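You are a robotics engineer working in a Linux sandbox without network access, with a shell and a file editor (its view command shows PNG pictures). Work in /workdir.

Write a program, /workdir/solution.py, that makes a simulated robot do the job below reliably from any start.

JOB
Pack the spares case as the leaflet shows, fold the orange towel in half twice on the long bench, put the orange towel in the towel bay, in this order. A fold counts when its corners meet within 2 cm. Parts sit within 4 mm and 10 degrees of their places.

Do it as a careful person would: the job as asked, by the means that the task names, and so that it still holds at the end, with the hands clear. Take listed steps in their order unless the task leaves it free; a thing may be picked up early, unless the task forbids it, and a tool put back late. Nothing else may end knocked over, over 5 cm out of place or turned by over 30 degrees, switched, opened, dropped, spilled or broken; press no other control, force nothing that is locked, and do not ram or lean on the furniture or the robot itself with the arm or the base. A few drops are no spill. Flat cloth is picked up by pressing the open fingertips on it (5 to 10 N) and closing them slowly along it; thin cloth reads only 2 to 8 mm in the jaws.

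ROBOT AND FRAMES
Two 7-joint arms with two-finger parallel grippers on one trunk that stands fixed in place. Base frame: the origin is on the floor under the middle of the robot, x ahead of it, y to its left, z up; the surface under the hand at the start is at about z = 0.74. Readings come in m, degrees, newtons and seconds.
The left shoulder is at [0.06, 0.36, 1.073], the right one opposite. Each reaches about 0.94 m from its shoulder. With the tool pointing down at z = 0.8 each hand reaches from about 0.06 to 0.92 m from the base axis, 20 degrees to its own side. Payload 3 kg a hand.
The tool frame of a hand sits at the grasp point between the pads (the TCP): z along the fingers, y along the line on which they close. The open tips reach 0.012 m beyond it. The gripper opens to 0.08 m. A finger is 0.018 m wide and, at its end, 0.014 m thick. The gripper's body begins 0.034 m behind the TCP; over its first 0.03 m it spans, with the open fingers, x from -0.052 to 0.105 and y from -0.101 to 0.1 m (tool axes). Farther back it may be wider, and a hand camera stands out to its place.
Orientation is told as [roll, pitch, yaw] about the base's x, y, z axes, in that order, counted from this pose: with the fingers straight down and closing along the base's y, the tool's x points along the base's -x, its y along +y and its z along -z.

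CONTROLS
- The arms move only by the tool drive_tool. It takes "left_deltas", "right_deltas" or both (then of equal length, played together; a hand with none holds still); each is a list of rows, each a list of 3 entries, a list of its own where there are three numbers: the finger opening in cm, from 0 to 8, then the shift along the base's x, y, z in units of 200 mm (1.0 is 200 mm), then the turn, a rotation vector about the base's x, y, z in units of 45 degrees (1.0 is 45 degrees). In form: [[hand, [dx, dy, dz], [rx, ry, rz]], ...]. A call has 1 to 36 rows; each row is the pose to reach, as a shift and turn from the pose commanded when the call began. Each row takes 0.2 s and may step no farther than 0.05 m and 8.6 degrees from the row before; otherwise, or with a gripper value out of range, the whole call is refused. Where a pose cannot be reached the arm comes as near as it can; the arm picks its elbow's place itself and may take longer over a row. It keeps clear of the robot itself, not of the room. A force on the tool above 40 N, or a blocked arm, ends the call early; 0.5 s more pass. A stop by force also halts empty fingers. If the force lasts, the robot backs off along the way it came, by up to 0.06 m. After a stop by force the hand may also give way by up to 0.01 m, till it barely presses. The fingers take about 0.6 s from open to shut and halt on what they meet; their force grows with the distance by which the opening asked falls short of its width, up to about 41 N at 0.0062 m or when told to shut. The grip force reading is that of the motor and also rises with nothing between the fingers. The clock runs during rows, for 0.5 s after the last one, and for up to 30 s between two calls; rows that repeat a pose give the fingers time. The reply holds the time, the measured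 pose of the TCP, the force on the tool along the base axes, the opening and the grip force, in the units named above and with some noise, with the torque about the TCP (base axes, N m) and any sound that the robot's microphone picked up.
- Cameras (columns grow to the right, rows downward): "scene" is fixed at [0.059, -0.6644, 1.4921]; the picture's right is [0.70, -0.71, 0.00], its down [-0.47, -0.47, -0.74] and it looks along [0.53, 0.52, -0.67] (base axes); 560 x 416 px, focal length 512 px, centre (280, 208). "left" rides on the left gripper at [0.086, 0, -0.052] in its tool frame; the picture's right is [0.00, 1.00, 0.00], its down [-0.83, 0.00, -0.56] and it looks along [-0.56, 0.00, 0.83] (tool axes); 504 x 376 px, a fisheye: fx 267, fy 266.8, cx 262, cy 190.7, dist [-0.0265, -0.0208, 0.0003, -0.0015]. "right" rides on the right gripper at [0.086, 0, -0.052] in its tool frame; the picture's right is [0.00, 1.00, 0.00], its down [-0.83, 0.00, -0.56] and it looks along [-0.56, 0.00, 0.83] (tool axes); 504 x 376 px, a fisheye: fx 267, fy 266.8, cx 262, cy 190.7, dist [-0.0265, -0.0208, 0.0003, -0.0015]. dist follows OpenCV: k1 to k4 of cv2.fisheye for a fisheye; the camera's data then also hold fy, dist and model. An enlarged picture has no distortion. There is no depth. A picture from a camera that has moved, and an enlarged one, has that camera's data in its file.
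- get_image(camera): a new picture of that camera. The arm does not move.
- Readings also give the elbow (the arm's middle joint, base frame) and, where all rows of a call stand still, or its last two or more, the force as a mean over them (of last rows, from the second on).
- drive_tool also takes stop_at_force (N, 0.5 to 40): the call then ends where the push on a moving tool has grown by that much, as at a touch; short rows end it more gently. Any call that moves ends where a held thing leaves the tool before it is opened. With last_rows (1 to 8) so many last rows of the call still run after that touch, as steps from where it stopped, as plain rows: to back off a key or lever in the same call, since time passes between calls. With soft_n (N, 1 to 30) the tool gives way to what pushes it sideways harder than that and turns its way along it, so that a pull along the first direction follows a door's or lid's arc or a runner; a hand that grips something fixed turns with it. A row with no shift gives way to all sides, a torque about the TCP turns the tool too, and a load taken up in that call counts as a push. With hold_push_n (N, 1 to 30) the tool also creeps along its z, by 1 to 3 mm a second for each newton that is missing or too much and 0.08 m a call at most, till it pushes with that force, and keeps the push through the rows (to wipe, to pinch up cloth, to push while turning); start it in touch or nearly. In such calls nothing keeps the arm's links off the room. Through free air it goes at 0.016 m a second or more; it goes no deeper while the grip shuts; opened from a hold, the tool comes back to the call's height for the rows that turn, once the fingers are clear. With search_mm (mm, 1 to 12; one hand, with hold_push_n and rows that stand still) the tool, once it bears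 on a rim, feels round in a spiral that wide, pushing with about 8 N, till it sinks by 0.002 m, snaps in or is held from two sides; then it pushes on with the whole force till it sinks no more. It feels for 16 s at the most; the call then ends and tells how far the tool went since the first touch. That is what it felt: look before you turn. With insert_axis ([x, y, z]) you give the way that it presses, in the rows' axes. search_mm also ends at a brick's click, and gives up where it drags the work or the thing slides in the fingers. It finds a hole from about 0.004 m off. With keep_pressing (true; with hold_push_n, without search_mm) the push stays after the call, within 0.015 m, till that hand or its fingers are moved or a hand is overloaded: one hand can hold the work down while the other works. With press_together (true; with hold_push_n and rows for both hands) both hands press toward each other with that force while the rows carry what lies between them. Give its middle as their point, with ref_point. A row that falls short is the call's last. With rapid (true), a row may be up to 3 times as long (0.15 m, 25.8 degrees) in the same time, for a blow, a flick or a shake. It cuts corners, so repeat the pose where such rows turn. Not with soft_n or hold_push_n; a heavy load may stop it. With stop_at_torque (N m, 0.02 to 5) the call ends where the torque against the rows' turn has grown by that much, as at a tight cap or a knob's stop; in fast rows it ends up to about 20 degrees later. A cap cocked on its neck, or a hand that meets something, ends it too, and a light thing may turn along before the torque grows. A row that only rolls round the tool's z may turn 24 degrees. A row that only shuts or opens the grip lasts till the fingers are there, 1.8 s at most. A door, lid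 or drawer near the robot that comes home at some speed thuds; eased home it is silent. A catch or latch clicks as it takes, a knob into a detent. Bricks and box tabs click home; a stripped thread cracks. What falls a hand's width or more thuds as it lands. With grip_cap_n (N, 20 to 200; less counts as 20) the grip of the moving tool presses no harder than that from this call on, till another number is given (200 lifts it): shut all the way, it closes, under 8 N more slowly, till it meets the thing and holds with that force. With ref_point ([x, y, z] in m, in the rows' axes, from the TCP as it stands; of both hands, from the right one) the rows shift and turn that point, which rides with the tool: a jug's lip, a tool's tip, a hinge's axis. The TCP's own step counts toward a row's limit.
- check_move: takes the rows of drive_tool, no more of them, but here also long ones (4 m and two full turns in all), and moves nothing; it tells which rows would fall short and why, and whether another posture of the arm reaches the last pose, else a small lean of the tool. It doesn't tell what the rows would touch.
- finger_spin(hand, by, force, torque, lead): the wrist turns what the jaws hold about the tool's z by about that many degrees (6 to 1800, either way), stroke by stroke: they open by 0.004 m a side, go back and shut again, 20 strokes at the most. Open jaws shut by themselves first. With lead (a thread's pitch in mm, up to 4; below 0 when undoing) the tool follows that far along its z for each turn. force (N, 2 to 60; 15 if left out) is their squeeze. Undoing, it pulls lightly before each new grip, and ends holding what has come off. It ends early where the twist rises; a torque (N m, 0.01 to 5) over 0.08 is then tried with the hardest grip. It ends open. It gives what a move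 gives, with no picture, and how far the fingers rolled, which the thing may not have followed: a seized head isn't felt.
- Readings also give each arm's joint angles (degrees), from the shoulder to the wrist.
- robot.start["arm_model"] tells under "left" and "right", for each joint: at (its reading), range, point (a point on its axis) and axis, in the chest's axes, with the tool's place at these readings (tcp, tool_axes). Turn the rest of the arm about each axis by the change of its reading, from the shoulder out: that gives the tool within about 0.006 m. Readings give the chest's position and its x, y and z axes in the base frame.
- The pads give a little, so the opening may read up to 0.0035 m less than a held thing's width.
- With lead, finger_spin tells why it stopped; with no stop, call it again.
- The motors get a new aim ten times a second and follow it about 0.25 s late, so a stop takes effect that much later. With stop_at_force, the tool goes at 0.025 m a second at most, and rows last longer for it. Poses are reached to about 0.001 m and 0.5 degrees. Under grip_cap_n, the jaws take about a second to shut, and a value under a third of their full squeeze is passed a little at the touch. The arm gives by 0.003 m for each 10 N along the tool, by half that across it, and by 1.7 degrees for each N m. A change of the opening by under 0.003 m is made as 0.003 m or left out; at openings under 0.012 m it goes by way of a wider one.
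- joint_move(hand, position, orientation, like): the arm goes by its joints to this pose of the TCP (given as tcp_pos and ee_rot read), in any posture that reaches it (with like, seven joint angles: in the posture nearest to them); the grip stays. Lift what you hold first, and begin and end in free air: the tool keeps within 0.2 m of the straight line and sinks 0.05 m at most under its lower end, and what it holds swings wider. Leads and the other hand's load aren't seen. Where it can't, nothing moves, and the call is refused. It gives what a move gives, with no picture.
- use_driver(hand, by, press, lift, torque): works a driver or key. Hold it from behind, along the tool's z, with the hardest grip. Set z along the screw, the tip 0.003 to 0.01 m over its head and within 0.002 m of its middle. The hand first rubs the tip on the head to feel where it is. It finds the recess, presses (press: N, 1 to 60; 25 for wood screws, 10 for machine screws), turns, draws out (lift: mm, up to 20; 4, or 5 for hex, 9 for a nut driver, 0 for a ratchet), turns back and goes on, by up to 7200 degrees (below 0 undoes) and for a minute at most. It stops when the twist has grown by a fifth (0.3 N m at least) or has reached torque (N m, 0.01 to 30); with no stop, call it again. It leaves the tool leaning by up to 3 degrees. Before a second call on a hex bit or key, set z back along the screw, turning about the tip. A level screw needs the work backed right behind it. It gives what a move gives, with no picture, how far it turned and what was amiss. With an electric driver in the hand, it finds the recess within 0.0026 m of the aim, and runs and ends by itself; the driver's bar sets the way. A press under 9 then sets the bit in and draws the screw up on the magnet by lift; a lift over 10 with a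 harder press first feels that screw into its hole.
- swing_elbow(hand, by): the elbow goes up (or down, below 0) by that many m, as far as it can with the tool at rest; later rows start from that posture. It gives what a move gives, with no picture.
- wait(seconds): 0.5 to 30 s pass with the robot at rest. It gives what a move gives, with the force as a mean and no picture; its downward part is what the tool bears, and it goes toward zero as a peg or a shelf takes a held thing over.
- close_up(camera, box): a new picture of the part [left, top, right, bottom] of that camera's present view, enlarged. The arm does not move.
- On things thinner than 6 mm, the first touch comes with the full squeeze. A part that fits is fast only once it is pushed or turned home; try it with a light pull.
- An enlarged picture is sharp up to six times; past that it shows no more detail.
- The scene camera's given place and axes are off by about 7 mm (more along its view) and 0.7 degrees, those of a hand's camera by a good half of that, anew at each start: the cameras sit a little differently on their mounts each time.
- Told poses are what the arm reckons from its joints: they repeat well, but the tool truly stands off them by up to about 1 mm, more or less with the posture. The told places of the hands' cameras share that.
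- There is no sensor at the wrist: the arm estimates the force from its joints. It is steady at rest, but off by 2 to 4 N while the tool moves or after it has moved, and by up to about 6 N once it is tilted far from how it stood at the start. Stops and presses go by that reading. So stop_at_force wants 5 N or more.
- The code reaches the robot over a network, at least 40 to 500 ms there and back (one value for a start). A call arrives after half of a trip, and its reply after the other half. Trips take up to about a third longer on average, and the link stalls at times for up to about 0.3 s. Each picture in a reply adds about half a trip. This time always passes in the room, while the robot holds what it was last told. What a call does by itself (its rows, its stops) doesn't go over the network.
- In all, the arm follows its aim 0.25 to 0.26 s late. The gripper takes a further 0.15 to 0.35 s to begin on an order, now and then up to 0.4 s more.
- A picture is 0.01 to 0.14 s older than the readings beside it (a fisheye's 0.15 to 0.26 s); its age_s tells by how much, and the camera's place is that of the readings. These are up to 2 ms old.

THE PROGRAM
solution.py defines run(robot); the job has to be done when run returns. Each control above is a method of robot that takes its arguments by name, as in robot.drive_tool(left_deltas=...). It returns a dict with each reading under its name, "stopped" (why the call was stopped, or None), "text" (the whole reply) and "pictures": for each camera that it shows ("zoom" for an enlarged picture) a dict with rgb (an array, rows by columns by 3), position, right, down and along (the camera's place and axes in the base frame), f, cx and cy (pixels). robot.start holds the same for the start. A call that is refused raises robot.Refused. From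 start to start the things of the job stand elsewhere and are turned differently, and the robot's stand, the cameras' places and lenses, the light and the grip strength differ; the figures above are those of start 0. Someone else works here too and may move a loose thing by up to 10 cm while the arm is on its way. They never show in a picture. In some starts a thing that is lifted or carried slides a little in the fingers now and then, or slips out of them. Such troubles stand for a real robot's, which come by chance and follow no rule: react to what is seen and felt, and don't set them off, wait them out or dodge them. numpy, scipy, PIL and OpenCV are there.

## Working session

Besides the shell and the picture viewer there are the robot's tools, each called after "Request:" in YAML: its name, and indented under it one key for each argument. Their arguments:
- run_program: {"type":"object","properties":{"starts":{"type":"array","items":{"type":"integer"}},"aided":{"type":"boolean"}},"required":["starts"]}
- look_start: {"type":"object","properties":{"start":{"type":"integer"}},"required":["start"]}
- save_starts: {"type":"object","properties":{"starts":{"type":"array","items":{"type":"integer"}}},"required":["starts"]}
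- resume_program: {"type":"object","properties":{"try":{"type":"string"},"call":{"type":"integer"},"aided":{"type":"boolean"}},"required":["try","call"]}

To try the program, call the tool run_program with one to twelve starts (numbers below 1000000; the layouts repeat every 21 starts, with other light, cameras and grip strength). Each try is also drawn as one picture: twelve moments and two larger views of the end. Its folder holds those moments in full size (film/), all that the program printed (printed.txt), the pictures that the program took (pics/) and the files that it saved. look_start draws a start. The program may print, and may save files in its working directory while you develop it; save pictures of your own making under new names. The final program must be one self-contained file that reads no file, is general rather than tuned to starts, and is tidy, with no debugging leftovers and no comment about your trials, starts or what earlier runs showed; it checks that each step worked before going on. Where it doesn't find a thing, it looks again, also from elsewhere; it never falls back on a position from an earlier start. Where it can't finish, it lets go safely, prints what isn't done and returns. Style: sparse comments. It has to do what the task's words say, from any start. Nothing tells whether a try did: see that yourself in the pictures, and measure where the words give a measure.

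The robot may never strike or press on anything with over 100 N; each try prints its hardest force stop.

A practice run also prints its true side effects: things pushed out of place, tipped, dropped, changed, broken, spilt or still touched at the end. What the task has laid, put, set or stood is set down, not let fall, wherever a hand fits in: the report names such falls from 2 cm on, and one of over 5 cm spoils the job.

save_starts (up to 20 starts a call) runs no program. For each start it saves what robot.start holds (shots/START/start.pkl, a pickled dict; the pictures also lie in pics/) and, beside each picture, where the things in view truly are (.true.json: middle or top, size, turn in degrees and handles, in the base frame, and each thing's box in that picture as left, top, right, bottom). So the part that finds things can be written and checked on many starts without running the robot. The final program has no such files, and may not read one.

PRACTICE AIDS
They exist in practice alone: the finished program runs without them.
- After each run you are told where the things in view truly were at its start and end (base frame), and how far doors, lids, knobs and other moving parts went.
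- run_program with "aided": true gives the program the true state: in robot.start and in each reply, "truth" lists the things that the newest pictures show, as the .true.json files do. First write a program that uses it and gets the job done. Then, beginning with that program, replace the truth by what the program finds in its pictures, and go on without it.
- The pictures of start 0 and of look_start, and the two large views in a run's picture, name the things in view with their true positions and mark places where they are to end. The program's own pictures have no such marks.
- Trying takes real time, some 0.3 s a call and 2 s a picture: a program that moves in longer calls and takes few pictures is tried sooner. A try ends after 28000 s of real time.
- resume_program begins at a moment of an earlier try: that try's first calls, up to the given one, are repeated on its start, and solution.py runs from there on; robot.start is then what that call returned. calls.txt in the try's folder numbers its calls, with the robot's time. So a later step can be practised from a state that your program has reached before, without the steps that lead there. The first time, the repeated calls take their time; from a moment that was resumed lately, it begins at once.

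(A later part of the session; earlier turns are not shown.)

```bash
cd /workdir && for r in 073 074 075 076 077 078 079 080 081 087 088 091 092; do echo "== $r"; cut -c1-190 runs/${r}_start9/log.txt | grep -v "unwind\|SHORT" | head -14; done
```

```text
== 073
[6] start (0 0 0) (-83 38 1) (-95 190 1) (-64 -77 3) MAX 268 tips-centre [-36. -15.  -9.] 0.04
[6] {'axis': 'v', 'pic': 1}
[12]   lift True [('r', [0.545, 0.015], 0.0157)]
[14]  hang (79 30 -127) (-33 -34 -14) (-55 47 -127) (-31 -38 -108) MAX 135 tips-centre [-14.   1. -49.] 0.0157
[18]  down z=33 (83 29 -29) (-35 -33 -4) (-52 101 -30) (-54 -61 -28) MAX 163 tips-centre [-20.   8.  -7.] 0.0157
[21] END (0 0 0) (-137 -36 -1) (-130 107 -1) (-136 -90 1) MAX 197 tips-centre [-25.   6. -14.] 0.0794
[22] {'axis': 'u', 'pic': 1, 'drag': (-0.02, 0)}
[26]   lift True [('r', [0.524, 0.026], 0.0157)]
[28]  hang (48 -7 -120) (-13 -24 -50) (-53 86 -100) (-49 -63 -78) MAX 149 tips-centre [-16.  -3. -60.] 0.0157
[32]  down z=26 (43 0 -22) (-1 -27 -23) (-57 89 -23) (-64 -94 -21) MAX 183 tips-centre [-23.  -7. -14.] 0.0157
[35] END (0 0 0) (-82 -19 -5) (-119 102 -5) (-125 -97 -3) MAX 199 tips-centre [-24.  -8. -13.] 0.0797
[36] {'axis': 'v', 'drag': (-0.01, -0.015)}
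[40]   lift True [('r', [0.542, 0.025], 0.0135)]
[42]  hang (79 35 -109) (-66 -10 -27) (-50 73 -112) (-37 -20 -105) MAX 151 tips-centre [-16.  12. -51.] 0.0135
== 074
[6] start (0 0 0) (11 4 4) (14 3 12) (0 -3 21) MAX 15 tips-centre [66. 62.  0.] 0.0799
[6] {'axis': 'v', 'pic': 1}
[10]   lift True [('r', [0.53, 0.082], 0.0167)]
[12]  hang (56 18 -58) (67 25 -50) (72 36 -39) (53 34 -19) MAX 24 tips-centre [ 61.  28. -22.] 0.0167
[16]  down z=37 (55 37 -34) (64 44 -31) (69 45 -25) (53 33 -16) MAX 20 tips-centre [ 60.  40. -13.] 0.0165
[19] END (0 0 0) (10 6 4) (16 5 11) (0 -8 18) MAX 20 tips-centre [64. 57. -6.] 0.0797
[19] {'axis': 'u', 'pic': 1, 'drag': (-0.02, 0)}
[23]   lift True [('r', [0.537, 0.021], 0.0173)]
[25]  hang (14 57 -60) (21 60 -59) (34 59 -51) (31 46 -25) MAX 20 tips-centre [ 27.  57. -28.] 0.0173
[29]  down z=37 (38 55 -34) (47 58 -29) (52 57 -23) (34 44 -17) MAX 21 tips-centre [ 44.  55. -11.] 0.0173
[32] END (0 0 0) (9 4 5) (13 4 13) (0 -6 18) MAX 16 tips-centre [60. 60. -6.] 0.0799
[32] {'axis': 'v', 'drag': (-0.01, -0.015)}
[36]   lift True [('r', [0.543, 0.022], 0.0203)]
[38]  hang (56 25 -53) (65 27 -45) (70 33 -32) (52 31 -13) MAX 18 tips-centre [ 59.  29. -21.] 0.0203
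== 075
== 076
[6] start (0 0 0) (11 4 4) (14 3 12) (0 -3 21) MAX 15 tips-centre [66. 62.  0.] 0.0799
[6] {'drag': (-0.024, 0), 'go': 5}
[10]   lift True [('r', [0.53, 0.082], 0.0165)]
[12]  hang (10 58 -57) (16 64 -52) (31 63 -46) (35 50 -21) MAX 26 tips-centre [ 23.  58. -22.] 0.0165
[14]  down z=41 (24 58 -38) (45 60 -26) (50 57 -16) (39 46 -7) MAX 26 tips-centre [36. 53. -6.] 0.0162
[15]    z 33.800000000000054
[17] END (0 0 0) (42 24 0) (49 24 9) (36 14 21) MAX 54 tips-centre [ 40.  58. -12.] 0.0783
[18] {'drag': (-0.024, 0), 'go': 8}
[22]   lift True [('r', [0.539, 0.032], 0.0235)]
[24]  hang (8 50 -16) (26 58 -39) (38 57 -34) (32 51 -12) MAX 30 tips-centre [ 25.  49. -23.] 0.0235
[26]  down z=40 (8 49 -16) (27 57 -37) (38 55 -34) (32 50 -12) MAX 30 tips-centre [ 26.  49. -22.] 0.0235
[27]    z 16.70000000000005
[29] END (0 0 0) (32 6 0) (40 18 2) (26 12 23) MAX 43 tips-centre [ 32.  55. -16.] 0.0775
[30] {'drag': (-0.024, 0), 'go': 3}
== 077
[6] start (0 0 0) (11 4 4) (14 3 12) (0 -3 21) MAX 15 tips-centre [66. 62.  0.] c [42. 10. 12.] 0.0799
[6] {'du': -0.022, 'pic': 2}
[10]   lift True [('r', [0.53, 0.06], 0.0162)]
[12]  hang (6 57 -90) (16 64 -81) (41 65 -72) (46 57 -45) MAX 39 tips-centre [ 21.  62. -45.] c [79. -1. 82.] 0.0162
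[15]  down z=37 (60 57 -34) (68 66 -30) (71 64 -22) (55 56 -16) MAX 17 tips-centre [ 48.  62. -11.] c [-7. -1. 22.] 0.0162
[19] END (0 0 0) (8 8 4) (12 7 12) (-5 1 19) MAX 18 tips-centre [59. 63. -4.] c [-6. -2. 16.] 0.0702
[20] {'du': -0.04, 'w': 0.07, 'roll': -15, 'pic': 2, 'low': 0.03, 'wo': 0.06}
[24]   lift True [('r', [0.542, -0.006], 0.0157)]
[26]  hang (6 56 -93) (8 68 -88) (31 66 -84) (31 62 -58) MAX 26 tips-centre [ 13.  62. -53.] c [ 77.   1. 100.] 0.0154
[29]  down z=30 (71 56 -27) (74 67 -24) (77 67 -14) (60 61 -7) MAX 18 tips-centre [51. 61. -8.] c [-20.   2.  20.] 0.0151
[33] END (0 0 0) (2 11 4) (6 9 12) (-11 4 19) MAX 17 tips-centre [63. 64. -1.] c [-14.   1.  13.] 0.0602
== 078
[6] start (0 0 0) (11 4 4) (14 3 12) (0 -3 21) MAX 15 tips-centre [66. 62.  0.] c [42. 10. 12.] 0.0799
[6] {'du': -0.04, 'w': 0.07, 'roll': -15, 'low': 0.03, 'wo': 0.06}
[10]   lift True [('r', [0.53, 0.042], 0.0135)]
[12]  hang (14 54 -124) (-12 70 -100) (13 67 -101) (22 65 -73) MAX 34 tips-centre [  6.  63. -53.] c [75.  1. 81.] 0.0132
[14]  down z=31 (98 54 -28) (84 73 -28) (91 69 -16) (73 64 -8) MAX 26 tips-centre [55. 65. -5.] c [-8.  0. 16.] 0.0132
[17] END (0 0 0) (-15 19 0) (-8 16 12) (-25 12 18) MAX 27 tips-centre [59. 67. -5.] c [ 5. -1. 15.] 0.0597
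[18] {'du': -0.04, 'w': 0.07, 'roll': -15, 'low': 0.034, 'wo': 0.055, 'fwd': 0.01, 'slide': 0.025}
[22]   lift True [('r', [0.541, 0.005], 0.0146)]
[24]  hang (-10 58 -103) (-2 75 -80) (22 72 -81) (29 70 -52) MAX 40 tips-centre [  6.  68. -49.] c [86.  2. 96.] 0.0143
[26]  down z=35 (73 64 -32) (61 79 -32) (69 75 -20) (49 71 -13) MAX 25 tips-centre [ 42.  70. -11.] c [-19.   2.  22.] 0.0143
[29] END (0 0 0) (-12 14 0) (-4 12 11) (-24 8 18) MAX 25 tips-centre [51. 73. -5.] c [-27.   1.  15.] 0.0551
[30] {'du': -0.04, 'w': 0.07, 'roll': 0, 'low': 0.03, 'wo': 0.06, 'end_roll': 15}
[34]   lift True [('r', [0.539, -0.027], 0.0127)]
[36]  hang (-56 39 -124) (-8 75 -88) (10 77 -84) (25 76 -43) MAX 88 tips-centre [ -7.  69. -41.] c [73. -2. 83.] 0.0127
== 079
[6] start (0 0 0) (11 4 4) (14 3 12) (0 -3 21) MAX 15 tips-centre [66. 62.  0.] c [42. 10. 12.] 0.0799
[6] {'du': -0.018, 'dv': 0.015, 'low': 0.04, 'wo': 0.08, 'fwd': 0.012, 'slide': 0.015}
[10]   lift True [('r', [0.515, 0.064], 0.0181)]
[12]  hang (-1 49 -73) (8 61 -64) (39 58 -54) (38 48 -30) MAX 40 tips-centre [ 17.  66. -32.] c [76.  2. 83.] 0.0181
[14]  down z=40 (44 51 -37) (41 63 -34) (48 60 -25) (38 48 -19) MAX 15 tips-centre [ 34.  68. -13.] c [-9.  3. 24.] 0.0181
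[17] END (0 0 0) (-3 12 3) (5 7 12) (-6 -3 19) MAX 15 tips-centre [52. 68. -5.] c [-14.   3.  16.] 0.0799
[18] {'du': -0.018, 'dv': 0.015, 'low': 0.046, 'wo': 0.08, 'fwd': 0.0, 'slide': 0.015}
[22]   lift True [('r', [0.522, 0.008], 0.0184)]
[24]  hang (6 45 -70) (8 54 -64) (30 56 -58) (32 47 -33) MAX 26 tips-centre [ 13.  65. -40.] c [78.  1. 89.] 0.0184
[26]  down z=47 (39 47 -44) (37 59 -41) (44 56 -35) (31 47 -28) MAX 15 tips-centre [ 29.  66. -25.] c [-9.  2. 35.] 0.0184
[29] END (0 0 0) (0 12 3) (7 9 13) (-6 -1 19) MAX 16 tips-centre [55. 69. -3.] c [-22.  -2.  15.] 0.0799
[30] {'du': -0.018, 'dv': 0, 'low': 0.036, 'wo': 0.08, 'end_roll': -15}
[34]   lift True [('r', [0.542, 0.0], 0.0192)]
[36]  hang (3 61 -72) (6 69 -63) (27 70 -58) (30 60 -32) MAX 27 tips-centre [ 12.  66. -39.] c [76. -1. 88.] 0.0189
== 080
[11] LOOK 4 t=368 [0.531 0.082] sides [150 134 138 136] stray 5 TRUE d [ 3  3 12 13 14 15] z [ 7  3 24 15]
[15]   lift True [('r', [0.531, 0.059], 0.0159)]
[25] LOOK 4 t=407 [ 0.517 -0.461] sides [139 137 140 145] stray 11 TRUE d [ 3  8 14 15 16 18] z [10  8 27 19]
[25]   TOP est-sil [-16, -12] TRUE B,B',A' [[6, 12], [9, 13], [-7, 4]] A moved [391, -447] sil-A [11, 17]
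[25]   in_bay True
[25]   put_away True
[28] END towel TRUE d [ 3  8 14 15 16 18] z [10  8 27 19] [0.0037 0.0001 0.014 ]
== 081
[11] LOOK 4 t=368 [0.531 0.082] sides [150 134 138 136] stray 5 TRUE d [ 3  3 12 13 14 15] z [ 7  3 24 15]
[15]   lift True [('r', [0.537, 0.059], 0.0154)]
[25] LOOK 4 t=404 [ 0.513 -0.468] sides [138 131 142 113] stray 10 TRUE d [ 3  4 15 15 17 18] z [11  8 27 20]
[25]   TOP est-sil [-16, -8] TRUE B,B',A' [[10, 10], [14, 9], [-2, 2]] A moved [-285, 569] sil-A [14, 10]
[25]   in_bay True
[25]   put_away True
[28] END towel TRUE d [ 3  4 15 15 17 18] z [11  8 27 20] [-0.002   0.0061  0.016 ]
== 087
[6] start [[11, 4], [14, 3], [0, -3]] z [3, 7, 15, 24] gap 15.2 centre [545, -12] t 357.0
[11]   lift True [('r', [0.53, 0.059], 0.0162)]
[17] (-1, 0.023, 0.08, 8) [[4, 15], [8, 17], [-8, 5]] z [8, 9, 20, 26] gap 20.2 centre [13, -2] t 396.1
[22]   lift True [('r', [0.509, -0.46], 0.0192)]
[28] (-1, 0.023, 0.08, 8) [[7, 15], [11, 17], [-2, 4]] z [8, 9, 18, 27] gap 20.1 centre [-4, -1] t 424.5
[33]   lift True [('r', [0.494, -0.451], 0.0178)]
[39] (-1, 0.023, 0.08, 8) [[4, 15], [11, 16], [-5, 7]] z [8, 8, 19, 26] gap 19.2 centre [2, 0] t 453.2
== 088
[6] start [[11, 4], [14, 3], [0, -3]] z [3, 7, 15, 24] gap 15.2 centre [545, -12] t 357.0
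[11]   lift True [('r', [0.53, 0.1], 0.0165)]
[17] (1, 0.018, 0.08, 8) [[5, 9], [15, 6], [-3, 3]] z [8, 12, 19, 26] gap 18.0 centre [-2, 0] t 395.6
[22]   lift True [('r', [0.504, -0.455], 0.0184)]
[28] (1, 0.018, 0.08, 8) [[16, 8], [23, 6], [8, 18]] z [8, 8, 11, 40] gap 23.8 centre [2, -1] t 425.7
[33]   lift True [('r', [0.501, -0.452], 0.0165)]
[39] (1, 0.018, 0.08, 8) [[24, 23], [31, 20], [23, 30]] z [8, 8, 8, 38] gap 38.1 centre [0, 1] t 456.7
== 091
[6] start [[11, 4], [14, 3], [0, -3]] z [3, 7, 15, 24] gap 15.2 centre [545, -12] cz [12] t 357.0
[10]   lift True [('r', [0.53, 0.059], 0.0162)]
[10]    held 0.0162
[18] {'end': [(0.01, 0.053), (-0.01, 0.045), (-0.01, 0.045)], 'n': 4, 'pic': 1} [[-1, 13], [5, 13], [-11, 3]] z [8, 11, 20, 27] gap 19.0 centre [1, 0] cz [20] t 402.1
[23]   lift True [('r', [0.508, -0.482], 0.0181)]
[23]    held 0.0181
[29] {'end': [(0.01, 0.053), (-0.005, 0.047), (-0.037, 0.047)]} [[-3, 12], [1, 14], [-11, 1]] z [8, 11, 20, 27] gap 18.0 centre [-6, 0] cz [19] t 435.5
[34]   lift True [('r', [0.504, -0.488], 0.0178)]
[34]    held 0.0178
[40] {'end': [(0.01, 0.056), (-0.015, 0.052), (-0.03, 0.052)]} [[2, 8], [6, 10], [-7, -2]] z [8, 12, 20, 27] gap 17.5 centre [-20, 0] cz [20] t 467.5
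== 092
[6] start [[11, 4], [14, 3], [0, -3]] z [3, 7, 15, 24] gap 15.2 centre [545, -12] cz [12] t 357.0
[10]   lift True [('r', [0.53, 0.059], 0.0162)]
[10]    held 0.0162
[16] {'end': [(0.01, 0.053), (-0.005, 0.047), (-0.037, 0.047)]} [[2, 15], [6, 16], [-11, 7]] z [8, 8, 19, 26] gap 19.0 centre [0, -1] cz [20] t 394.3
[21]   lift True [('r', [0.498, -0.453], 0.0181)]
[21]    held 0.0181
[27] {'end': [(0.01, 0.053), (-0.005, 0.04), (-0.037, 0.04)]} [[8, 14], [14, 14], [-3, 7]] z [8, 9, 19, 26] gap 19.9 centre [-20, 1] cz [21] t 424.1
[35]   lift False [('r', [0.481, -0.441], 0.0794)]
[37] {'end': [(0.01, 0.053), (-0.02, 0.04), (-0.045, 0.04)]} [[0, 11], [2, 10], [-13, 1]] z [8, 11, 21, 27] gap 18.0 centre [-8, 8] cz [22] t 452.5
```

```bash
cd /workdir && grep -n "stopper\|SEARCH\|TROUBLE\|INSPECT" runs/093_start20/log.txt | cut -c1-200 | head -70; grep -h "find valve stopper\|confirm valve stopper" runs/0[5-9]*/log.txt | grep -v "093" | awk '{ for(i=1;i<=NF;i++) if($i=="odds") o=$(i+1); if (o<=-0.05) print}' | cut -c1-170 | tail -30
```

```text
9:[26]   find valve stopper valve stopper c[ 0.4415 -0.0601  0.7558] tilt 179.8 sc 0.94 con 0.77 m 0.68 odds -0.10 sup 0.77 | err [ 1.5 -0.1  0.8] ttilt 180
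74:[140] PLAN none valve stopper c[ 0.4415 -0.0601  0.7558] tilt 179.8 sc 0.94 con 0.77 m 0.68 odds -0.10 sup 0.77 | err [ 1.5 -0.1  0.8] ttilt 180
75:[140] SEARCH valve stopper
77:[146]   find valve stopper valve stopper c[ 0.4409 -0.0595  0.7559] tilt 179.7 sc 0.91 con 0.72 m 0.74 odds -0.10 sup 0.74 | err [0.9 0.5 0.9] ttilt 180
79:[146] PLAN none valve stopper c[ 0.4409 -0.0595  0.7559] tilt 179.7 sc 0.91 con 0.72 m 0.74 odds -0.10 sup 0.74 | err [0.9 0.5 0.9] ttilt 180
80:[146] SEARCH valve stopper
82:[152]   find valve stopper None
84:[158]   find valve stopper valve stopper c[ 0.3604 -0.4111  0.774 ] tilt 166.0 sc 0.18 con 0.33 m 0.00 odds -0.15 sup 0.93 | err [ -79.6 -351.1   19. ] ttilt 180
85:[158] PLAN t=342 valve stopper left cost 1.92 hold [2. 0. 8.] pitch 140 w 29.2 bench [ 0.359 -0.411  0.781] [0.701 0.027 0.756]
87:[162]   confirm valve stopper c[ 0.3594 -0.4121  0.7729] tilt 166.7 sc -0.09 con 0.14 m -0.19 odds -0.15 sup 0.22 | err [ -80.6 -352.1   17.9] ttilt 180
88:[162]   find valve stopper None
90:[162] SEARCH valve stopper
91:[169]   find valve stopper None
92:[175]   find valve stopper None
93:[181]   find valve stopper None
94:[187]   find valve stopper valve stopper c[ 0.455  -0.4646  0.7761] tilt 33.8 sc 0.46 con 0.62 m -0.01 odds -0.15 sup 0.41 | err [  15.  -404.6   21.1] ttilt 180
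95:[187] PLAN t=420 valve stopper right cost 1.26 hold [ 0.  0. 32.] pitch 24 w 29.2 case [ 0.446 -0.464  0.79 ] [ 0.358 -0.414  0.785]
96:[189]   confirm valve stopper c[ 0.4567 -0.4641  0.7752] tilt 32.3 sc -0.08 con 0.07 m 0.00 odds -0.15 sup 0.25 | err [  16.7 -404.1   20.2] ttilt 180
97:[189]   find valve stopper None
99:[189] SEARCH valve stopper
100:[195]   find valve stopper valve stopper c[ 0.4725 -0.4062  0.7738] tilt 26.2 sc 0.27 con 0.43 m -0.01 odds -0.15 sup 0.44 | err [  32.5 -346.2   18.8] ttilt 180
101:[195] PLAN t=438 valve stopper right cost 0.95 hold [ 0.  0. 36.] pitch -24 w 29.2 case [ 0.463 -0.406  0.793] [ 0.358 -0.414  0.784]
102:[197]   confirm valve stopper c[ 0.4721 -0.4054  0.7755] tilt 10.4 sc 0.15 con 0.30 m -0.00 odds -0.15 sup 0.41 | err [  32.1 -345.4   20.5] ttilt 180
103:[197]   find valve stopper valve stopper c[ 0.4821 -0.4039  0.79  ] tilt 7.4 sc 0.35 con 0.50 m 0.01 odds -0.15 sup 0.63 | err [  42.1 -343.9   35. ] ttilt 180
105:[197] PLAN t=450 valve stopper right cost 0.23 hold [ 0.  0. 30.] pitch -12 w 29.2 case [ 0.48  -0.404  0.805] [ 0.358 -0.414  0.775]
106:[199]   confirm valve stopper c[ 0.483  -0.4051  0.7898] tilt 22.5 sc 0.23 con 0.38 m -0.01 odds -0.15 sup 0.69 | err [  43.  -345.1   34.8] ttilt 180
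108:[199] PLAN t=454 valve stopper right cost 0.55 hold [ 0.  0. 30.] pitch 12 w 29.2 case [ 0.478 -0.407  0.804] [ 0.358 -0.414  0.783]
109:[201]   confirm valve stopper c[ 0.4784 -0.4038  0.7948] tilt 23.7 sc -0.35 con 0.04 m -0.58 odds -0.15 sup 0.37 | err [  38.4 -343.8   39.8] ttilt 180
110:[201]   find valve stopper valve stopper c[ 0.457  -0.4076  0.7964] tilt 40.5 sc 0.23 con 0.38 m 0.00 odds -0.15 sup 0.75 | err [  17.  -347.6   41.4] ttilt 180
112:[201] PLAN t=460 valve stopper right cost 0.54 hold [ 0.  0. 30.] pitch -24 w 29.2 case [ 0.45  -0.401  0.808] [ 0.358 -0.414  0.783]
113:[203]   confirm valve stopper c[ 0.4548 -0.4066  0.7945] tilt 42.5 sc -0.08 con 0.08 m 0.00 odds -0.15 sup 0.33 | err [  14.8 -346.6   39.5] ttilt 180
114:[203]   find valve stopper valve stopper c[ 0.4779 -0.4042  0.791 ] tilt 174.8 sc 0.24 con 0.39 m 0.00 odds -0.15 sup 1.00 | err [  37.9 -344.2   36. ] ttilt 180
116:[203] PLAN t=466 valve stopper right cost 0.71 hold [-6.  0. 14.] pitch -120 w 29.2 bench [ 0.482 -0.4    0.792] [0.7   0.019 0.76 ]
117:[205]   confirm valve stopper c[ 0.4778 -0.4039  0.7897] tilt 172.7 sc 0.08 con 0.22 m 0.02 odds -0.15 sup 0.47 | err [  37.8 -343.9   34.7] ttilt 180
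118:[205]   find valve stopper valve stopper c[ 0.4722 -0.4061  0.7991] tilt 19.9 sc 0.38 con 0.54 m -0.00 odds -0.15 sup 0.71 | err [  32.2 -346.1   44.1] ttilt 180
120:[205] PLAN t=472 valve stopper right cost 0.23 hold [ 0.  0. 30.] pitch -12 w 29.2 case [ 0.473 -0.401  0.813] [ 0.358 -0.414  0.775]
121:[207]   confirm valve stopper c[ 0.4733 -0.407   0.7963] tilt 30.4 sc -0.17 con 0.05 m -0.16 odds -0.15 sup 0.35 | err [  33.3 -347.    41.3] ttilt 180
122:[207]   find valve stopper valve stopper c[ 0.4703 -0.4132  0.795 ] tilt 32.2 sc 0.34 con 0.49 m -0.00 odds -0.15 sup 0.20 | err [  30.3 -353.2   40. ] ttilt 180
124:[207] FAILED valve stopper t=477
141:[235] INSPECT
152:[241] INSPECTED ['valve stopper'] t=545
154:[241] PLAN t=545 valve stopper right cost 0.68 hold [ 0.  0. 34.] pitch -12 w 29.2 case [ 0.463 -0.42   0.811] [ 0.358 -0.413  0.787]
155:[243]   confirm valve stopper c[ 0.4703 -0.4139  0.794 ] tilt 28.5 sc -0.11 con 0.04 m 0.00 odds -0.15 sup 0.30 | err [  30.3 -353.9   39. ] ttilt 180
156:[243]   find valve stopper None
158:[243] SEARCH valve stopper
159:[249]   find valve stopper valve stopper c[ 0.4733 -0.4068  0.7723] tilt 24.8 sc 0.29 con 0.45 m -0.01 odds -0.15 sup 0.42 | err [  33.3 -346.8   17.3] ttilt 180
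160:[249] PLAN t=566 valve stopper right cost 1.46 hold [ 0.  0. 36.] pitch -24 w 29.2 case [ 0.466 -0.402  0.791] [ 0.358 -0.413  0.787]
161:[251]   confirm valve stopper c[ 0.4796 -0.4105  0.7867] tilt 28.4 sc 0.17 con 0.34 m 0.02 odds -0.15 sup 0.52 | err [  39.6 -350.5   31.7] ttilt 180
163:[251] PLAN t=577 valve stopper right cost 0.81 hold [ 0.  0. 34.] pitch -12 w 29.2 case [ 0.472 -0.406  0.803] [ 0.358 -0.413  0.787]
164:[253]   confirm valve stopper c[ 0.4815 -0.4111  0.7909] tilt 30.9 sc -0.04 con 0.05 m 0.15 odds -0.15 sup 0.27 | err [  41.5 -351.1   35.9] ttilt 180
165:[253]   find valve stopper valve stopper c[ 0.4836 -0.4002  0.7974] tilt 7.1 sc 0.39 con 0.55 m -0.01 odds -0.15 sup 0.59 | err [  43.6 -340.2   42.4] ttilt 180
167:[253] PLAN t=580 valve stopper right cost 0.67 hold [ 0.  0. 34.] pitch -12 w 29.2 case [ 0.481 -0.401  0.816] [ 0.358 -0.413  0.787]
168:[255]   confirm valve stopper c[ 0.4819 -0.3964  0.792 ] tilt 4.0 sc -0.45 con -0.13 m -0.43 odds -0.15 sup 0.14 | err [  41.9 -336.4   37. ] ttilt 180
169:[255]   find valve stopper valve stopper c[ 0.4781 -0.4188  0.7908] tilt 9.7 sc 0.40 con 0.54 m 0.01 odds -0.15 sup 0.83 | err [  38.1 -358.8   35.8] ttilt 180
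171:[255] PLAN t=585 valve stopper right cost 0.64 hold [ 0.  0. 34.] pitch -12 w 29.2 case [ 0.478 -0.416  0.81 ] [ 0.358 -0.413  0.787]
172:[257]   confirm valve stopper c[ 0.4783 -0.4196  0.7926] tilt 8.2 sc -0.06 con 0.09 m -0.00 odds -0.15 sup 0.38 | err [  38.3 -359.6   37.6] ttilt 180
173:[257]   find valve stopper valve stopper c[ 0.4716 -0.4205  0.7954] tilt 31.6 sc 0.36 con 0.52 m -0.03 odds -0.15 sup 0.80 | err [  31.6 -360.5   40.4] ttilt 180
175:[257] PLAN t=589 valve stopper right cost 0.69 hold [ 0.  0. 34.] pitch -12 w 29.2 case [ 0.466 -0.429  0.812] [ 0.358 -0.413  0.787]
176:[259]   confirm valve stopper c[ 0.4713 -0.4211  0.793 ] tilt 34.3 sc -0.12 con -0.03 m 0.14 odds -0.15 sup 0.20 | err [  31.3 -361.1   38. ] ttilt 180
177:[259]   find valve stopper valve stopper c[ 0.4536 -0.4602  0.7641] tilt 3.4 sc 0.27 con 0.41 m 0.04 odds -0.15 sup 0.32 | err [  13.6 -400.2    9.1] ttilt 180
179:[259] PLAN t=597 valve stopper right cost 1.33 hold [ 0.  0. 36.] pitch 12 w 29.2 case [ 0.453 -0.461  0.785] [ 0.358 -0.413  0.787]
180:[261]   confirm valve stopper c[ 0.4536 -0.4602  0.7641] tilt 3.4 sc -0.15 con 0.00 m 0.00 odds -0.15 sup 0.00 | err [  13.6 -400.2    9.1] ttilt 180
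181:[261]   find valve stopper valve stopper c[ 0.461  -0.4243  0.7786] tilt 25.9 sc 0.27 con 0.39 m 0.09 odds -0.15 sup 0.67 | err [  21.  -364.3   23.6] ttilt 180
183:[261] PLAN t=604 valve stopper right cost 1.60 hold [ 0.  0. 36.] pitch 24 w 29.2 case [ 0.452 -0.426  0.798] [ 0.358 -0.413  0.789]
184:[263]   confirm valve stopper c[ 0.4627 -0.4247  0.7783] tilt 23.1 sc -0.08 con 0.01 m 0.15 odds -0.15 sup 0.38 | err [  22.7 -364.7   23.3] ttilt 180
185:[263]   find valve stopper None
187:[263] SEARCH valve stopper
188:[269]   find valve stopper valve stopper c[ 0.4732 -0.4047  0.7735] tilt 24.1 sc 0.27 con 0.42 m -0.01 odds -0.15 sup 0.41 | err [  33.2 -344.7   18.5] ttilt 180
189:[269] PLAN t=620 valve stopper right cost 1.26 hold [ 0.  0. 36.] pitch 24 w 29.2 case [ 0.465 -0.405  0.793] [ 0.358 -0.413  0.789]
190:[271]   confirm valve stopper c[ 0.4696 -0.4038  0.7751] tilt 17.6 sc -0.01 con 0.14 m 0.00 odds -0.15 sup 0.64 | err [  29.6 -343.8   20.1] ttilt 180
[201]   confirm valve stopper c[ 0.4784 -0.4038  0.7948] tilt 23.7 sc -0.35 con 0.04 m -0.58 odds -0.15 sup 0.37 | err [  38.4 -343.8   39.8] ttilt 180
[201]   find valve stopper valve stopper c[ 0.457  -0.4076  0.7964] tilt 40.5 sc 0.23 con 0.38 m 0.00 odds -0.15 sup 0.75 | err [  17.  -347.6   41.4] ttilt 180
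[203]   confirm valve stopper c[ 0.4548 -0.4066  0.7945] tilt 42.5 sc -0.08 con 0.08 m 0.00 odds -0.15 sup 0.33 | err [  14.8 -346.6   39.5] ttilt 180
[203]   find valve stopper valve stopper c[ 0.4779 -0.4042  0.791 ] tilt 174.8 sc 0.24 con 0.39 m 0.00 odds -0.15 sup 1.00 | err [  37.9 -344.2   36. ] ttilt 180
[205]   confirm valve stopper c[ 0.4778 -0.4039  0.7897] tilt 172.7 sc 0.08 con 0.22 m 0.02 odds -0.15 sup 0.47 | err [  37.8 -343.9   34.7] ttilt 180
[205]   find valve stopper valve stopper c[ 0.4722 -0.4061  0.7991] tilt 19.9 sc 0.38 con 0.54 m -0.00 odds -0.15 sup 0.71 | err [  32.2 -346.1   44.1] ttilt 180
[207]   confirm valve stopper c[ 0.4733 -0.407   0.7963] tilt 30.4 sc -0.17 con 0.05 m -0.16 odds -0.15 sup 0.35 | err [  33.3 -347.    41.3] ttilt 180
[207]   find valve stopper valve stopper c[ 0.4703 -0.4132  0.795 ] tilt 32.2 sc 0.34 con 0.49 m -0.00 odds -0.15 sup 0.20 | err [  30.3 -353.2   40. ] ttilt 180
[243]   confirm valve stopper c[ 0.4703 -0.4139  0.794 ] tilt 28.5 sc -0.11 con 0.04 m 0.00 odds -0.15 sup 0.30 | err [  30.3 -353.9   39. ] ttilt 180
[243]   find valve stopper None
[249]   find valve stopper valve stopper c[ 0.4733 -0.4068  0.7723] tilt 24.8 sc 0.29 con 0.45 m -0.01 odds -0.15 sup 0.42 | err [  33.3 -346.8   17.3] ttilt 180
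[251]   confirm valve stopper c[ 0.4796 -0.4105  0.7867] tilt 28.4 sc 0.17 con 0.34 m 0.02 odds -0.15 sup 0.52 | err [  39.6 -350.5   31.7] ttilt 180
[253]   confirm valve stopper c[ 0.4815 -0.4111  0.7909] tilt 30.9 sc -0.04 con 0.05 m 0.15 odds -0.15 sup 0.27 | err [  41.5 -351.1   35.9] ttilt 180
[253]   find valve stopper valve stopper c[ 0.4836 -0.4002  0.7974] tilt 7.1 sc 0.39 con 0.55 m -0.01 odds -0.15 sup 0.59 | err [  43.6 -340.2   42.4] ttilt 180
[255]   confirm valve stopper c[ 0.4819 -0.3964  0.792 ] tilt 4.0 sc -0.45 con -0.13 m -0.43 odds -0.15 sup 0.14 | err [  41.9 -336.4   37. ] ttilt 180
[255]   find valve stopper valve stopper c[ 0.4781 -0.4188  0.7908] tilt 9.7 sc 0.40 con 0.54 m 0.01 odds -0.15 sup 0.83 | err [  38.1 -358.8   35.8] ttilt 180
[257]   confirm valve stopper c[ 0.4783 -0.4196  0.7926] tilt 8.2 sc -0.06 con 0.09 m -0.00 odds -0.15 sup 0.38 | err [  38.3 -359.6   37.6] ttilt 180
[257]   find valve stopper valve stopper c[ 0.4716 -0.4205  0.7954] tilt 31.6 sc 0.36 con 0.52 m -0.03 odds -0.15 sup 0.80 | err [  31.6 -360.5   40.4] ttilt 180
[259]   confirm valve stopper c[ 0.4713 -0.4211  0.793 ] tilt 34.3 sc -0.12 con -0.03 m 0.14 odds -0.15 sup 0.20 | err [  31.3 -361.1   38. ] ttilt 180
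[259]   find valve stopper valve stopper c[ 0.4536 -0.4602  0.7641] tilt 3.4 sc 0.27 con 0.41 m 0.04 odds -0.15 sup 0.32 | err [  13.6 -400.2    9.1] ttilt 180
[261]   confirm valve stopper c[ 0.4536 -0.4602  0.7641] tilt 3.4 sc -0.15 con 0.00 m 0.00 odds -0.15 sup 0.00 | err [  13.6 -400.2    9.1] ttilt 180
[261]   find valve stopper valve stopper c[ 0.461  -0.4243  0.7786] tilt 25.9 sc 0.27 con 0.39 m 0.09 odds -0.15 sup 0.67 | err [  21.  -364.3   23.6] ttilt 180
[263]   confirm valve stopper c[ 0.4627 -0.4247  0.7783] tilt 23.1 sc -0.08 con 0.01 m 0.15 odds -0.15 sup 0.38 | err [  22.7 -364.7   23.3] ttilt 180
[263]   find valve stopper None
[269]   find valve stopper valve stopper c[ 0.4732 -0.4047  0.7735] tilt 24.1 sc 0.27 con 0.42 m -0.01 odds -0.15 sup 0.41 | err [  33.2 -344.7   18.5] ttilt 180
[271]   confirm valve stopper c[ 0.4696 -0.4038  0.7751] tilt 17.6 sc -0.01 con 0.14 m 0.00 odds -0.15 sup 0.64 | err [  29.6 -343.8   20.1] ttilt 180
[271]   find valve stopper None
[277]   find valve stopper valve stopper c[ 0.4731 -0.4064  0.7726] tilt 24.2 sc 0.30 con 0.46 m -0.01 odds -0.15 sup 0.41 | err [  33.1 -346.4   17.6] ttilt 180
[279]   confirm valve stopper c[ 0.4739 -0.4074  0.7785] tilt 15.8 sc 0.11 con 0.27 m -0.01 odds -0.15 sup 0.34 | err [  33.9 -347.4   23.5] ttilt 180
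[279]   find valve stopper None
```

```bash
cd /workdir && grep -h "PLAN t.*mouthpiece" runs/0[5-9]*/log.txt | cut -c1-150; cat exp_u.py | head -60
```

```text
[91] PLAN t=169 mouthpiece right cost 1.08 hold [ 0.  0. 36.] pitch -12 w 23.0 case [0.595 0.209 0.784] [ 0.692 -0.411  0.781]
[105] PLAN t=203 mouthpiece right cost 1.11 hold [ 0.  0. 44.] pitch 12 w 42.0 case [0.596 0.209 0.793] [ 0.692 -0.411  0.789]
[120] PLAN t=244 mouthpiece right cost 1.13 hold [ 0.  0. 44.] pitch -12 w 42.0 case [0.595 0.211 0.791] [ 0.692 -0.411  0.789]
[136] PLAN t=285 mouthpiece left cost 0.43 hold [ 0.  0. 28.] pitch 0 w 23.0 bench [0.595 0.212 0.776] [ 0.52  -0.02   0.768]
[149] PLAN t=313 mouthpiece left cost 0.58 hold [ 0.  0. 34.] pitch 15 w 23.0 bench [0.594 0.212 0.782] [ 0.46  -0.02   0.774]
[162] PLAN t=343 mouthpiece right cost 1.29 hold [ 0.  0. 46.] pitch 35 w 42.0 case [0.593 0.212 0.794] [ 0.692 -0.411  0.791]
[177] PLAN t=385 mouthpiece right cost 1.34 hold [ 0.  0. 36.] pitch 35 w 23.0 case [0.593 0.214 0.784] [ 0.692 -0.411  0.781]
[192] PLAN t=425 mouthpiece right cost 1.61 hold [ 0.  0. 44.] pitch -12 w 42.0 case [0.593 0.213 0.792] [ 0.692 -0.411  0.789]
[183] PLAN t=395 mouthpiece right cost 0.11 hold [ 0.  0. 32.] pitch -12 w 16.4 case [0.555 0.218 0.78 ] [ 0.49  -0.397  0.777]
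[203] PLAN t=442 mouthpiece right cost 0.14 hold [ 0.  0. 40.] pitch -12 w 16.4 case [0.556 0.219 0.788] [ 0.49  -0.397  0.785]
[230] PLAN t=504 mouthpiece left cost 1.16 hold [-0. -8.  8.] pitch -90 w 30.0 bench [0.561 0.219 0.767] [ 0.418 -0.009  0.759]
[242] PLAN t=529 mouthpiece right cost 1.62 hold [0. 8. 8.] pitch 90 w 30.0 bench [0.561 0.219 0.767] [ 0.409 -0.02   0.759]
[262] PLAN t=578 mouthpiece left cost 1.67 hold [-0. -8.  8.] pitch -90 w 30.0 bench [0.564 0.218 0.767] [ 0.418 -0.009  0.759]
[58] PLAN t=106 mouthpiece left cost 0.65 hold [ 0.  6. 36.] pitch 62 w 30.0 bench [0.575 0.264 0.759] [ 0.4   -0.026  0.776]
[89] PLAN t=171 mouthpiece left cost 0.61 hold [ 0.  6. 28.] pitch 55 w 30.0 bench [0.576 0.255 0.759] [ 0.4   -0.026  0.768]
[100] PLAN t=199 mouthpiece right cost 0.01 hold [ 0.  0. 32.] pitch 0 w 16.4 case [ 0.4   -0.02   0.772] [ 0.637 -0.437  0.777]
[104] PLAN t=211 mouthpiece right cost 0.01 hold [ 0.  0. 32.] pitch 0 w 16.4 case [ 0.395 -0.025  0.773] [ 0.637 -0.437  0.777]
[33] PLAN t=45 mouthpiece right cost 0.01 hold [ 0.  0. 32.] pitch 0 w 16.4 case [0.519 0.216 0.78 ] [ 0.471 -0.557  0.777]
[66] PLAN t=106 mouthpiece right cost 0.08 hold [ 0.  0. 32.] pitch 0 w 16.4 case [0.519 0.217 0.781] [ 0.472 -0.558  0.777]
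[111] PLAN t=235 mouthpiece right cost 0.14 hold [ 0.  0. 30.] pitch 0 w 23.0 case [0.555 0.218 0.778] [ 0.492 -0.398  0.775]
[86] PLAN t=166 mouthpiece left cost 0.98 hold [ 0.  5. 42.] pitch 70 w 42.0 bench [0.575 0.27  0.758] [ 0.4   -0.025  0.782]
[99] PLAN t=198 mouthpiece right cost 0.03 hold [ 0.  0. 30.] pitch 0 w 23.0 case [ 0.4  -0.02  0.77] [ 0.638 -0.436  0.775]
[88] PLAN t=189 mouthpiece right cost 0.58 hold [ 0.  0. 30.] pitch -12 w 23.0 case [0.595 0.209 0.778] [ 0.693 -0.411  0.775]
[102] PLAN t=222 mouthpiece right cost 0.02 hold [ 0.  0. 30.] pitch 0 w 23.0 case [ 0.69  -0.393  0.787] [ 0.693 -0.411  0.775]
[112] PLAN t=224 mouthpiece right cost 0.34 hold [ 0.  0. 32.] pitch -12 w 23.0 case [0.341 0.109 0.78 ] [ 0.799 -0.182  0.777]
[178] PLAN t=397 mouthpiece left cost 0.06 hold [ 0.  0. 28.] pitch 0 w 23.0 bench [0.671 0.213 0.767] [0.44  0.08  0.768]
[192] PLAN t=431 mouthpiece right cost 0.22 hold [ 0.  0. 30.] pitch -12 w 23.0 case [0.44 0.08 0.77] [ 0.418 -0.348  0.775]
[73] PLAN t=136 mouthpiece right cost 0.08 hold [ 0.  0. 30.] pitch 0 w 23.0 case [0.592 0.054 0.778] [ 0.562 -0.445  0.775]
[113] PLAN t=226 mouthpiece right cost 0.73 hold [ 0.  0. 30.] pitch 0 w 23.0 case [0.341 0.109 0.778] [ 0.798 -0.183  0.775]
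[85] PLAN t=156 mouthpiece right cost 1.18 hold [ 0.  8. 40.] pitch 90 w 42.0 bench [0.351 0.059 0.762] [ 0.404 -0.     0.759]
[97] PLAN t=182 mouthpiece right cost 1.07 hold [ 0.  5. 42.] pitch 70 w 42.0 bench [ 0.405 -0.003  0.756] [0.457 0.024 0.782]
[110] PLAN t=205 mouthpiece left cost 1.09 hold [-0. -5. 42.] pitch -35 w 42.0 bench [0.385 0.017 0.758] [0.403 0.024 0.782]
[126] PLAN t=237 mouthpiece right cost 0.13 hold [ 0.  0. 30.] pitch 0 w 23.0 case [0.412 0.017 0.769] [ 0.446 -0.497  0.775]
[320] PLAN t=644 mouthpiece left cost 0.05 hold [ 0.  0. 20.] pitch 0 w 23.0 bench [0.412 0.017 0.759] [0.4  0.02 0.76]
[332] PLAN t=670 mouthpiece left cost 0.04 hold [ 0.  0. 20.] pitch 0 w 23.0 bench [0.4   0.019 0.76 ] [0.4  0.02 0.76]
[344] PLAN t=691 mouthpiece left cost 0.04 hold [ 0.  0. 20.] pitch 0 w 23.0 bench [0.4  0.02 0.76] [0.4  0.02 0.76]
[356] PLAN t=713 mouthpiece left cost 0.04 hold [ 0.  0. 20.] pitch 0 w 23.0 bench [0.4  0.02 0.76] [0.4  0.02 0.76]
[368] PLAN t=734 mouthpiece left cost 0.04 hold [ 0.  0. 20.] pitch 0 w 23.0 bench [0.4  0.02 0.76] [0.4  0.02 0.76]
[380] PLAN t=755 mouthpiece left cost 0.04 hold [ 0.  0. 20.] pitch 0 w 23.0 bench [0.4  0.02 0.76] [0.4  0.02 0.76]
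[392] PLAN t=777 mouthpiece left cost 0.04 hold [ 0.  0. 20.] pitch 0 w 23.0 bench [0.4  0.02 0.76] [0.4  0.02 0.76]
[405] PLAN t=808 mouthpiece left cost 0.04 hold [ 0.  0. 20.] pitch 0 w 23.0 bench [0.4  0.02 0.76] [0.4  0.02 0.76]
[413] PLAN t=819 mouthpiece left cost 0.05 hold [ 0.  0. 26.] pitch 0 w 23.0 bench [0.405 0.027 0.765] [0.4   0.02  0.766]
[86] PLAN t=184 mouthpiece right cost 0.32 hold [ 0.  0. 30.] pitch 24 w 23.0 case [0.391 0.13  0.776] [ 0.412 -0.393  0.778]
import os
PREC=0
def nextpar():
    Q=eval(open('/workdir/tmp/queue.txt').read())
    for i,q in enumerate(Q):
        try: os.mkdir('/workdir/tmp/q/%d'%i); return q
        except FileExistsError: pass
def true_site(robot):
    robot.get_image(camera='scene')
    T=robot.T; S=lambda n,half,k='centre': Slab(T[n][k],T[n]['yaw'],half) if n in T else None
    return Site(S('long bench',BENCH_HALF,'top'),S('spares board',BOARD_HALF),S('yellow spares case',CASE_HALF),S('spares leaflet',LEAFLET_HALF),{})
def shot(robot,P,half=55):
    u,v=View(robot.scene).project(P).astype(int).tolist()
    z=robot.close_up(camera='scene',box=[u-half,v-half,u+half,v+half])['pictures']['zoom']; cv2.imwrite('s%03d.jpg'%robot.n,z['rgb'][:,:,::-1])
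def cs(robot):
    r=robot.get_image(camera='scene'); robot.scene=r['pictures']['scene']
    if not any(t['name']=='orange towel' for t in r['truth']): robot.get_image(camera='left')
    return np.array(robot.T['orange towel']['own_corners'])
class Strip:
    """truth: frame with x along way (toward the stationary end), y toward the open side"""
    def __init__(s,robot,toward_robot=True):
        s.robot=robot; C=cs(robot); o=np.argsort(C[:,0]*(1 if toward_robot else -1)); st,mv=o[:2],o[2:]
        st=st[np.argsort(C[st,2])]; mv=mv[np.argsort(-C[mv,2])]; s.order=np.r_[st,mv]
        s.way=unit((C[st].mean(0)-C[mv].mean(0))*[1,1,0]); s.side=np.cross(UP,s.way); s.side*=np.sign((C.mean(0)-robot.T['orange towel']['centre'])@s.side)
        s.o=at(C[st[0]],BENCH); s.F=np.array([s.way,s.side,UP]).T
    def st(s,tag,rig=None,pic=False,at_=-.08):
        C=cs(s.robot)[s.order]; Q=(C-s.o)@s.F*1000
        log(tag,' '.join('(%d %d %d)'%tuple(np.round(q)) for q in Q),'MAX %d'%norm(Q[:,None,:2]-Q[:,:2]).max(),rig and [rig.opening(h) for h in SIDE])
        if pic: shot(s.robot,s.o+at_*s.way-.06*s.side+.02*UP,65)
        return C
def shift_top(tw,S,C,q):
    rig=tw.rig; way,side=S.way,S.side; a,b=at(C[1],BENCH),at(C[2],BENCH)
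    spots=[a-q['inset']*way-q['deep']*side,b+q['inset']*way-q['deep']*side]
    poses,_,_=tw.pinch_poses([(spots[0],-way),(spots[1],way)],q['sw'])
    tw.pinch(poses,q['sw'],.012,q['spress'],0,-side); S.st(' top pinched',rig)
    P0={h:rig.pose(h) for h in SIDE}; h=q['lift']
    stops=[(0,h-.025,-.008),(q['s'],h-.025,-.008),(q['s'],q['low']-.025,0)]
    rig.move_both({k:[(p+s*way+z*UP+y*side,poses[k][1]) for s,z,y in stops] for k,(p,R) in P0.items()},pace=.4,rest=1); S.st(' top laid',rig,q.get('pics'),-.137)
    tw.let_flop({k:(rig.pose(k)[0],poses[k][1]) for k in SIDE},side,.044); return S.st('shifted',rig)
def end_poses(middle,way,span,roll):
    across=np.cross(UP,way)*np.sign(way[0])
    return {hand:(middle+side*span/2*across,turn(np.radians(roll)*np.cross(UP,way))@tool(heading(-side*across),-12)) for hand,side in SIDE.items()}
def f2(tw,S,C,q):
    rig=tw.rig; way,side=S.way,S.side
    far=at(C[0],BENCH)-.067*side+.002*way; near=at(C[3],BENCH)-.067*side-.002*way; span=.09
    poses=end_poses(near+q['in2']*way+.018*UP,way,span,q['roll0'])
    rig.gather(poses,q['w']); rig.move_both({h:[(at(p,SAFE),R),(p+.03*UP,R),(p+.012*UP,R)] for h,(p,R) in poses.items()},q['w'],rest=1)
    w=q['w']; openings=np.r_[[w]*6,np.arange(w,.016,-q.get('step',.006)),[0]*4]
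    shifts=np.minimum(w-np.r_[w,openings[:-1]],w-.01)/2
    dips=turn(np.radians(q['dip'])*np.minimum(shifts/(w/2-.01),1)[:,None]**1.5*np.cross(UP,way))
    rig.drive({h:[(p+.006*UP+s*way*q.get('comp',1),dp@R,g) for g,s,dp in zip(openings,shifts,dips)] for h,(p,R) in poses.items()},hold_push_n=q['press'])
    S.st(' shut',rig)
    rig.move_both({h:[(rig.pose(h)[0]+.03*UP+.012*way,R)] for h,(p,R) in poses.items()},grip=0,rest=2)
    C=S.st(' pinched',rig); log('   tips rel tcp',(C[2:]-rig.pose('left')[0])@S.F*1000)
    if q.get('track',1): far=at(C[0],BENCH)-.067*side+.002*way
    start=(rig.pose('left')[0]+rig.pose('right')[0])/2; end=far-q['short']*way+q['z']*UP
    t=np.linspace(0,1,7)[1:,None]
    arc=start+(.3-.3*np.cos(np.pi*t)+.4*t)*(end-start)+q['arc']*np.sin(np.pi*t)*UP
    arc=[end_poses(m,way,span,q['roll0']+k*(q['roll']-q['roll0'])) for m,k in zip(arc,t[:,0])]
    r=rig.move_both({h:[s[h] for s in arc] for h in SIDE},rest=1); S.st(' laid %s'%r,rig,q.get('pics'))
```

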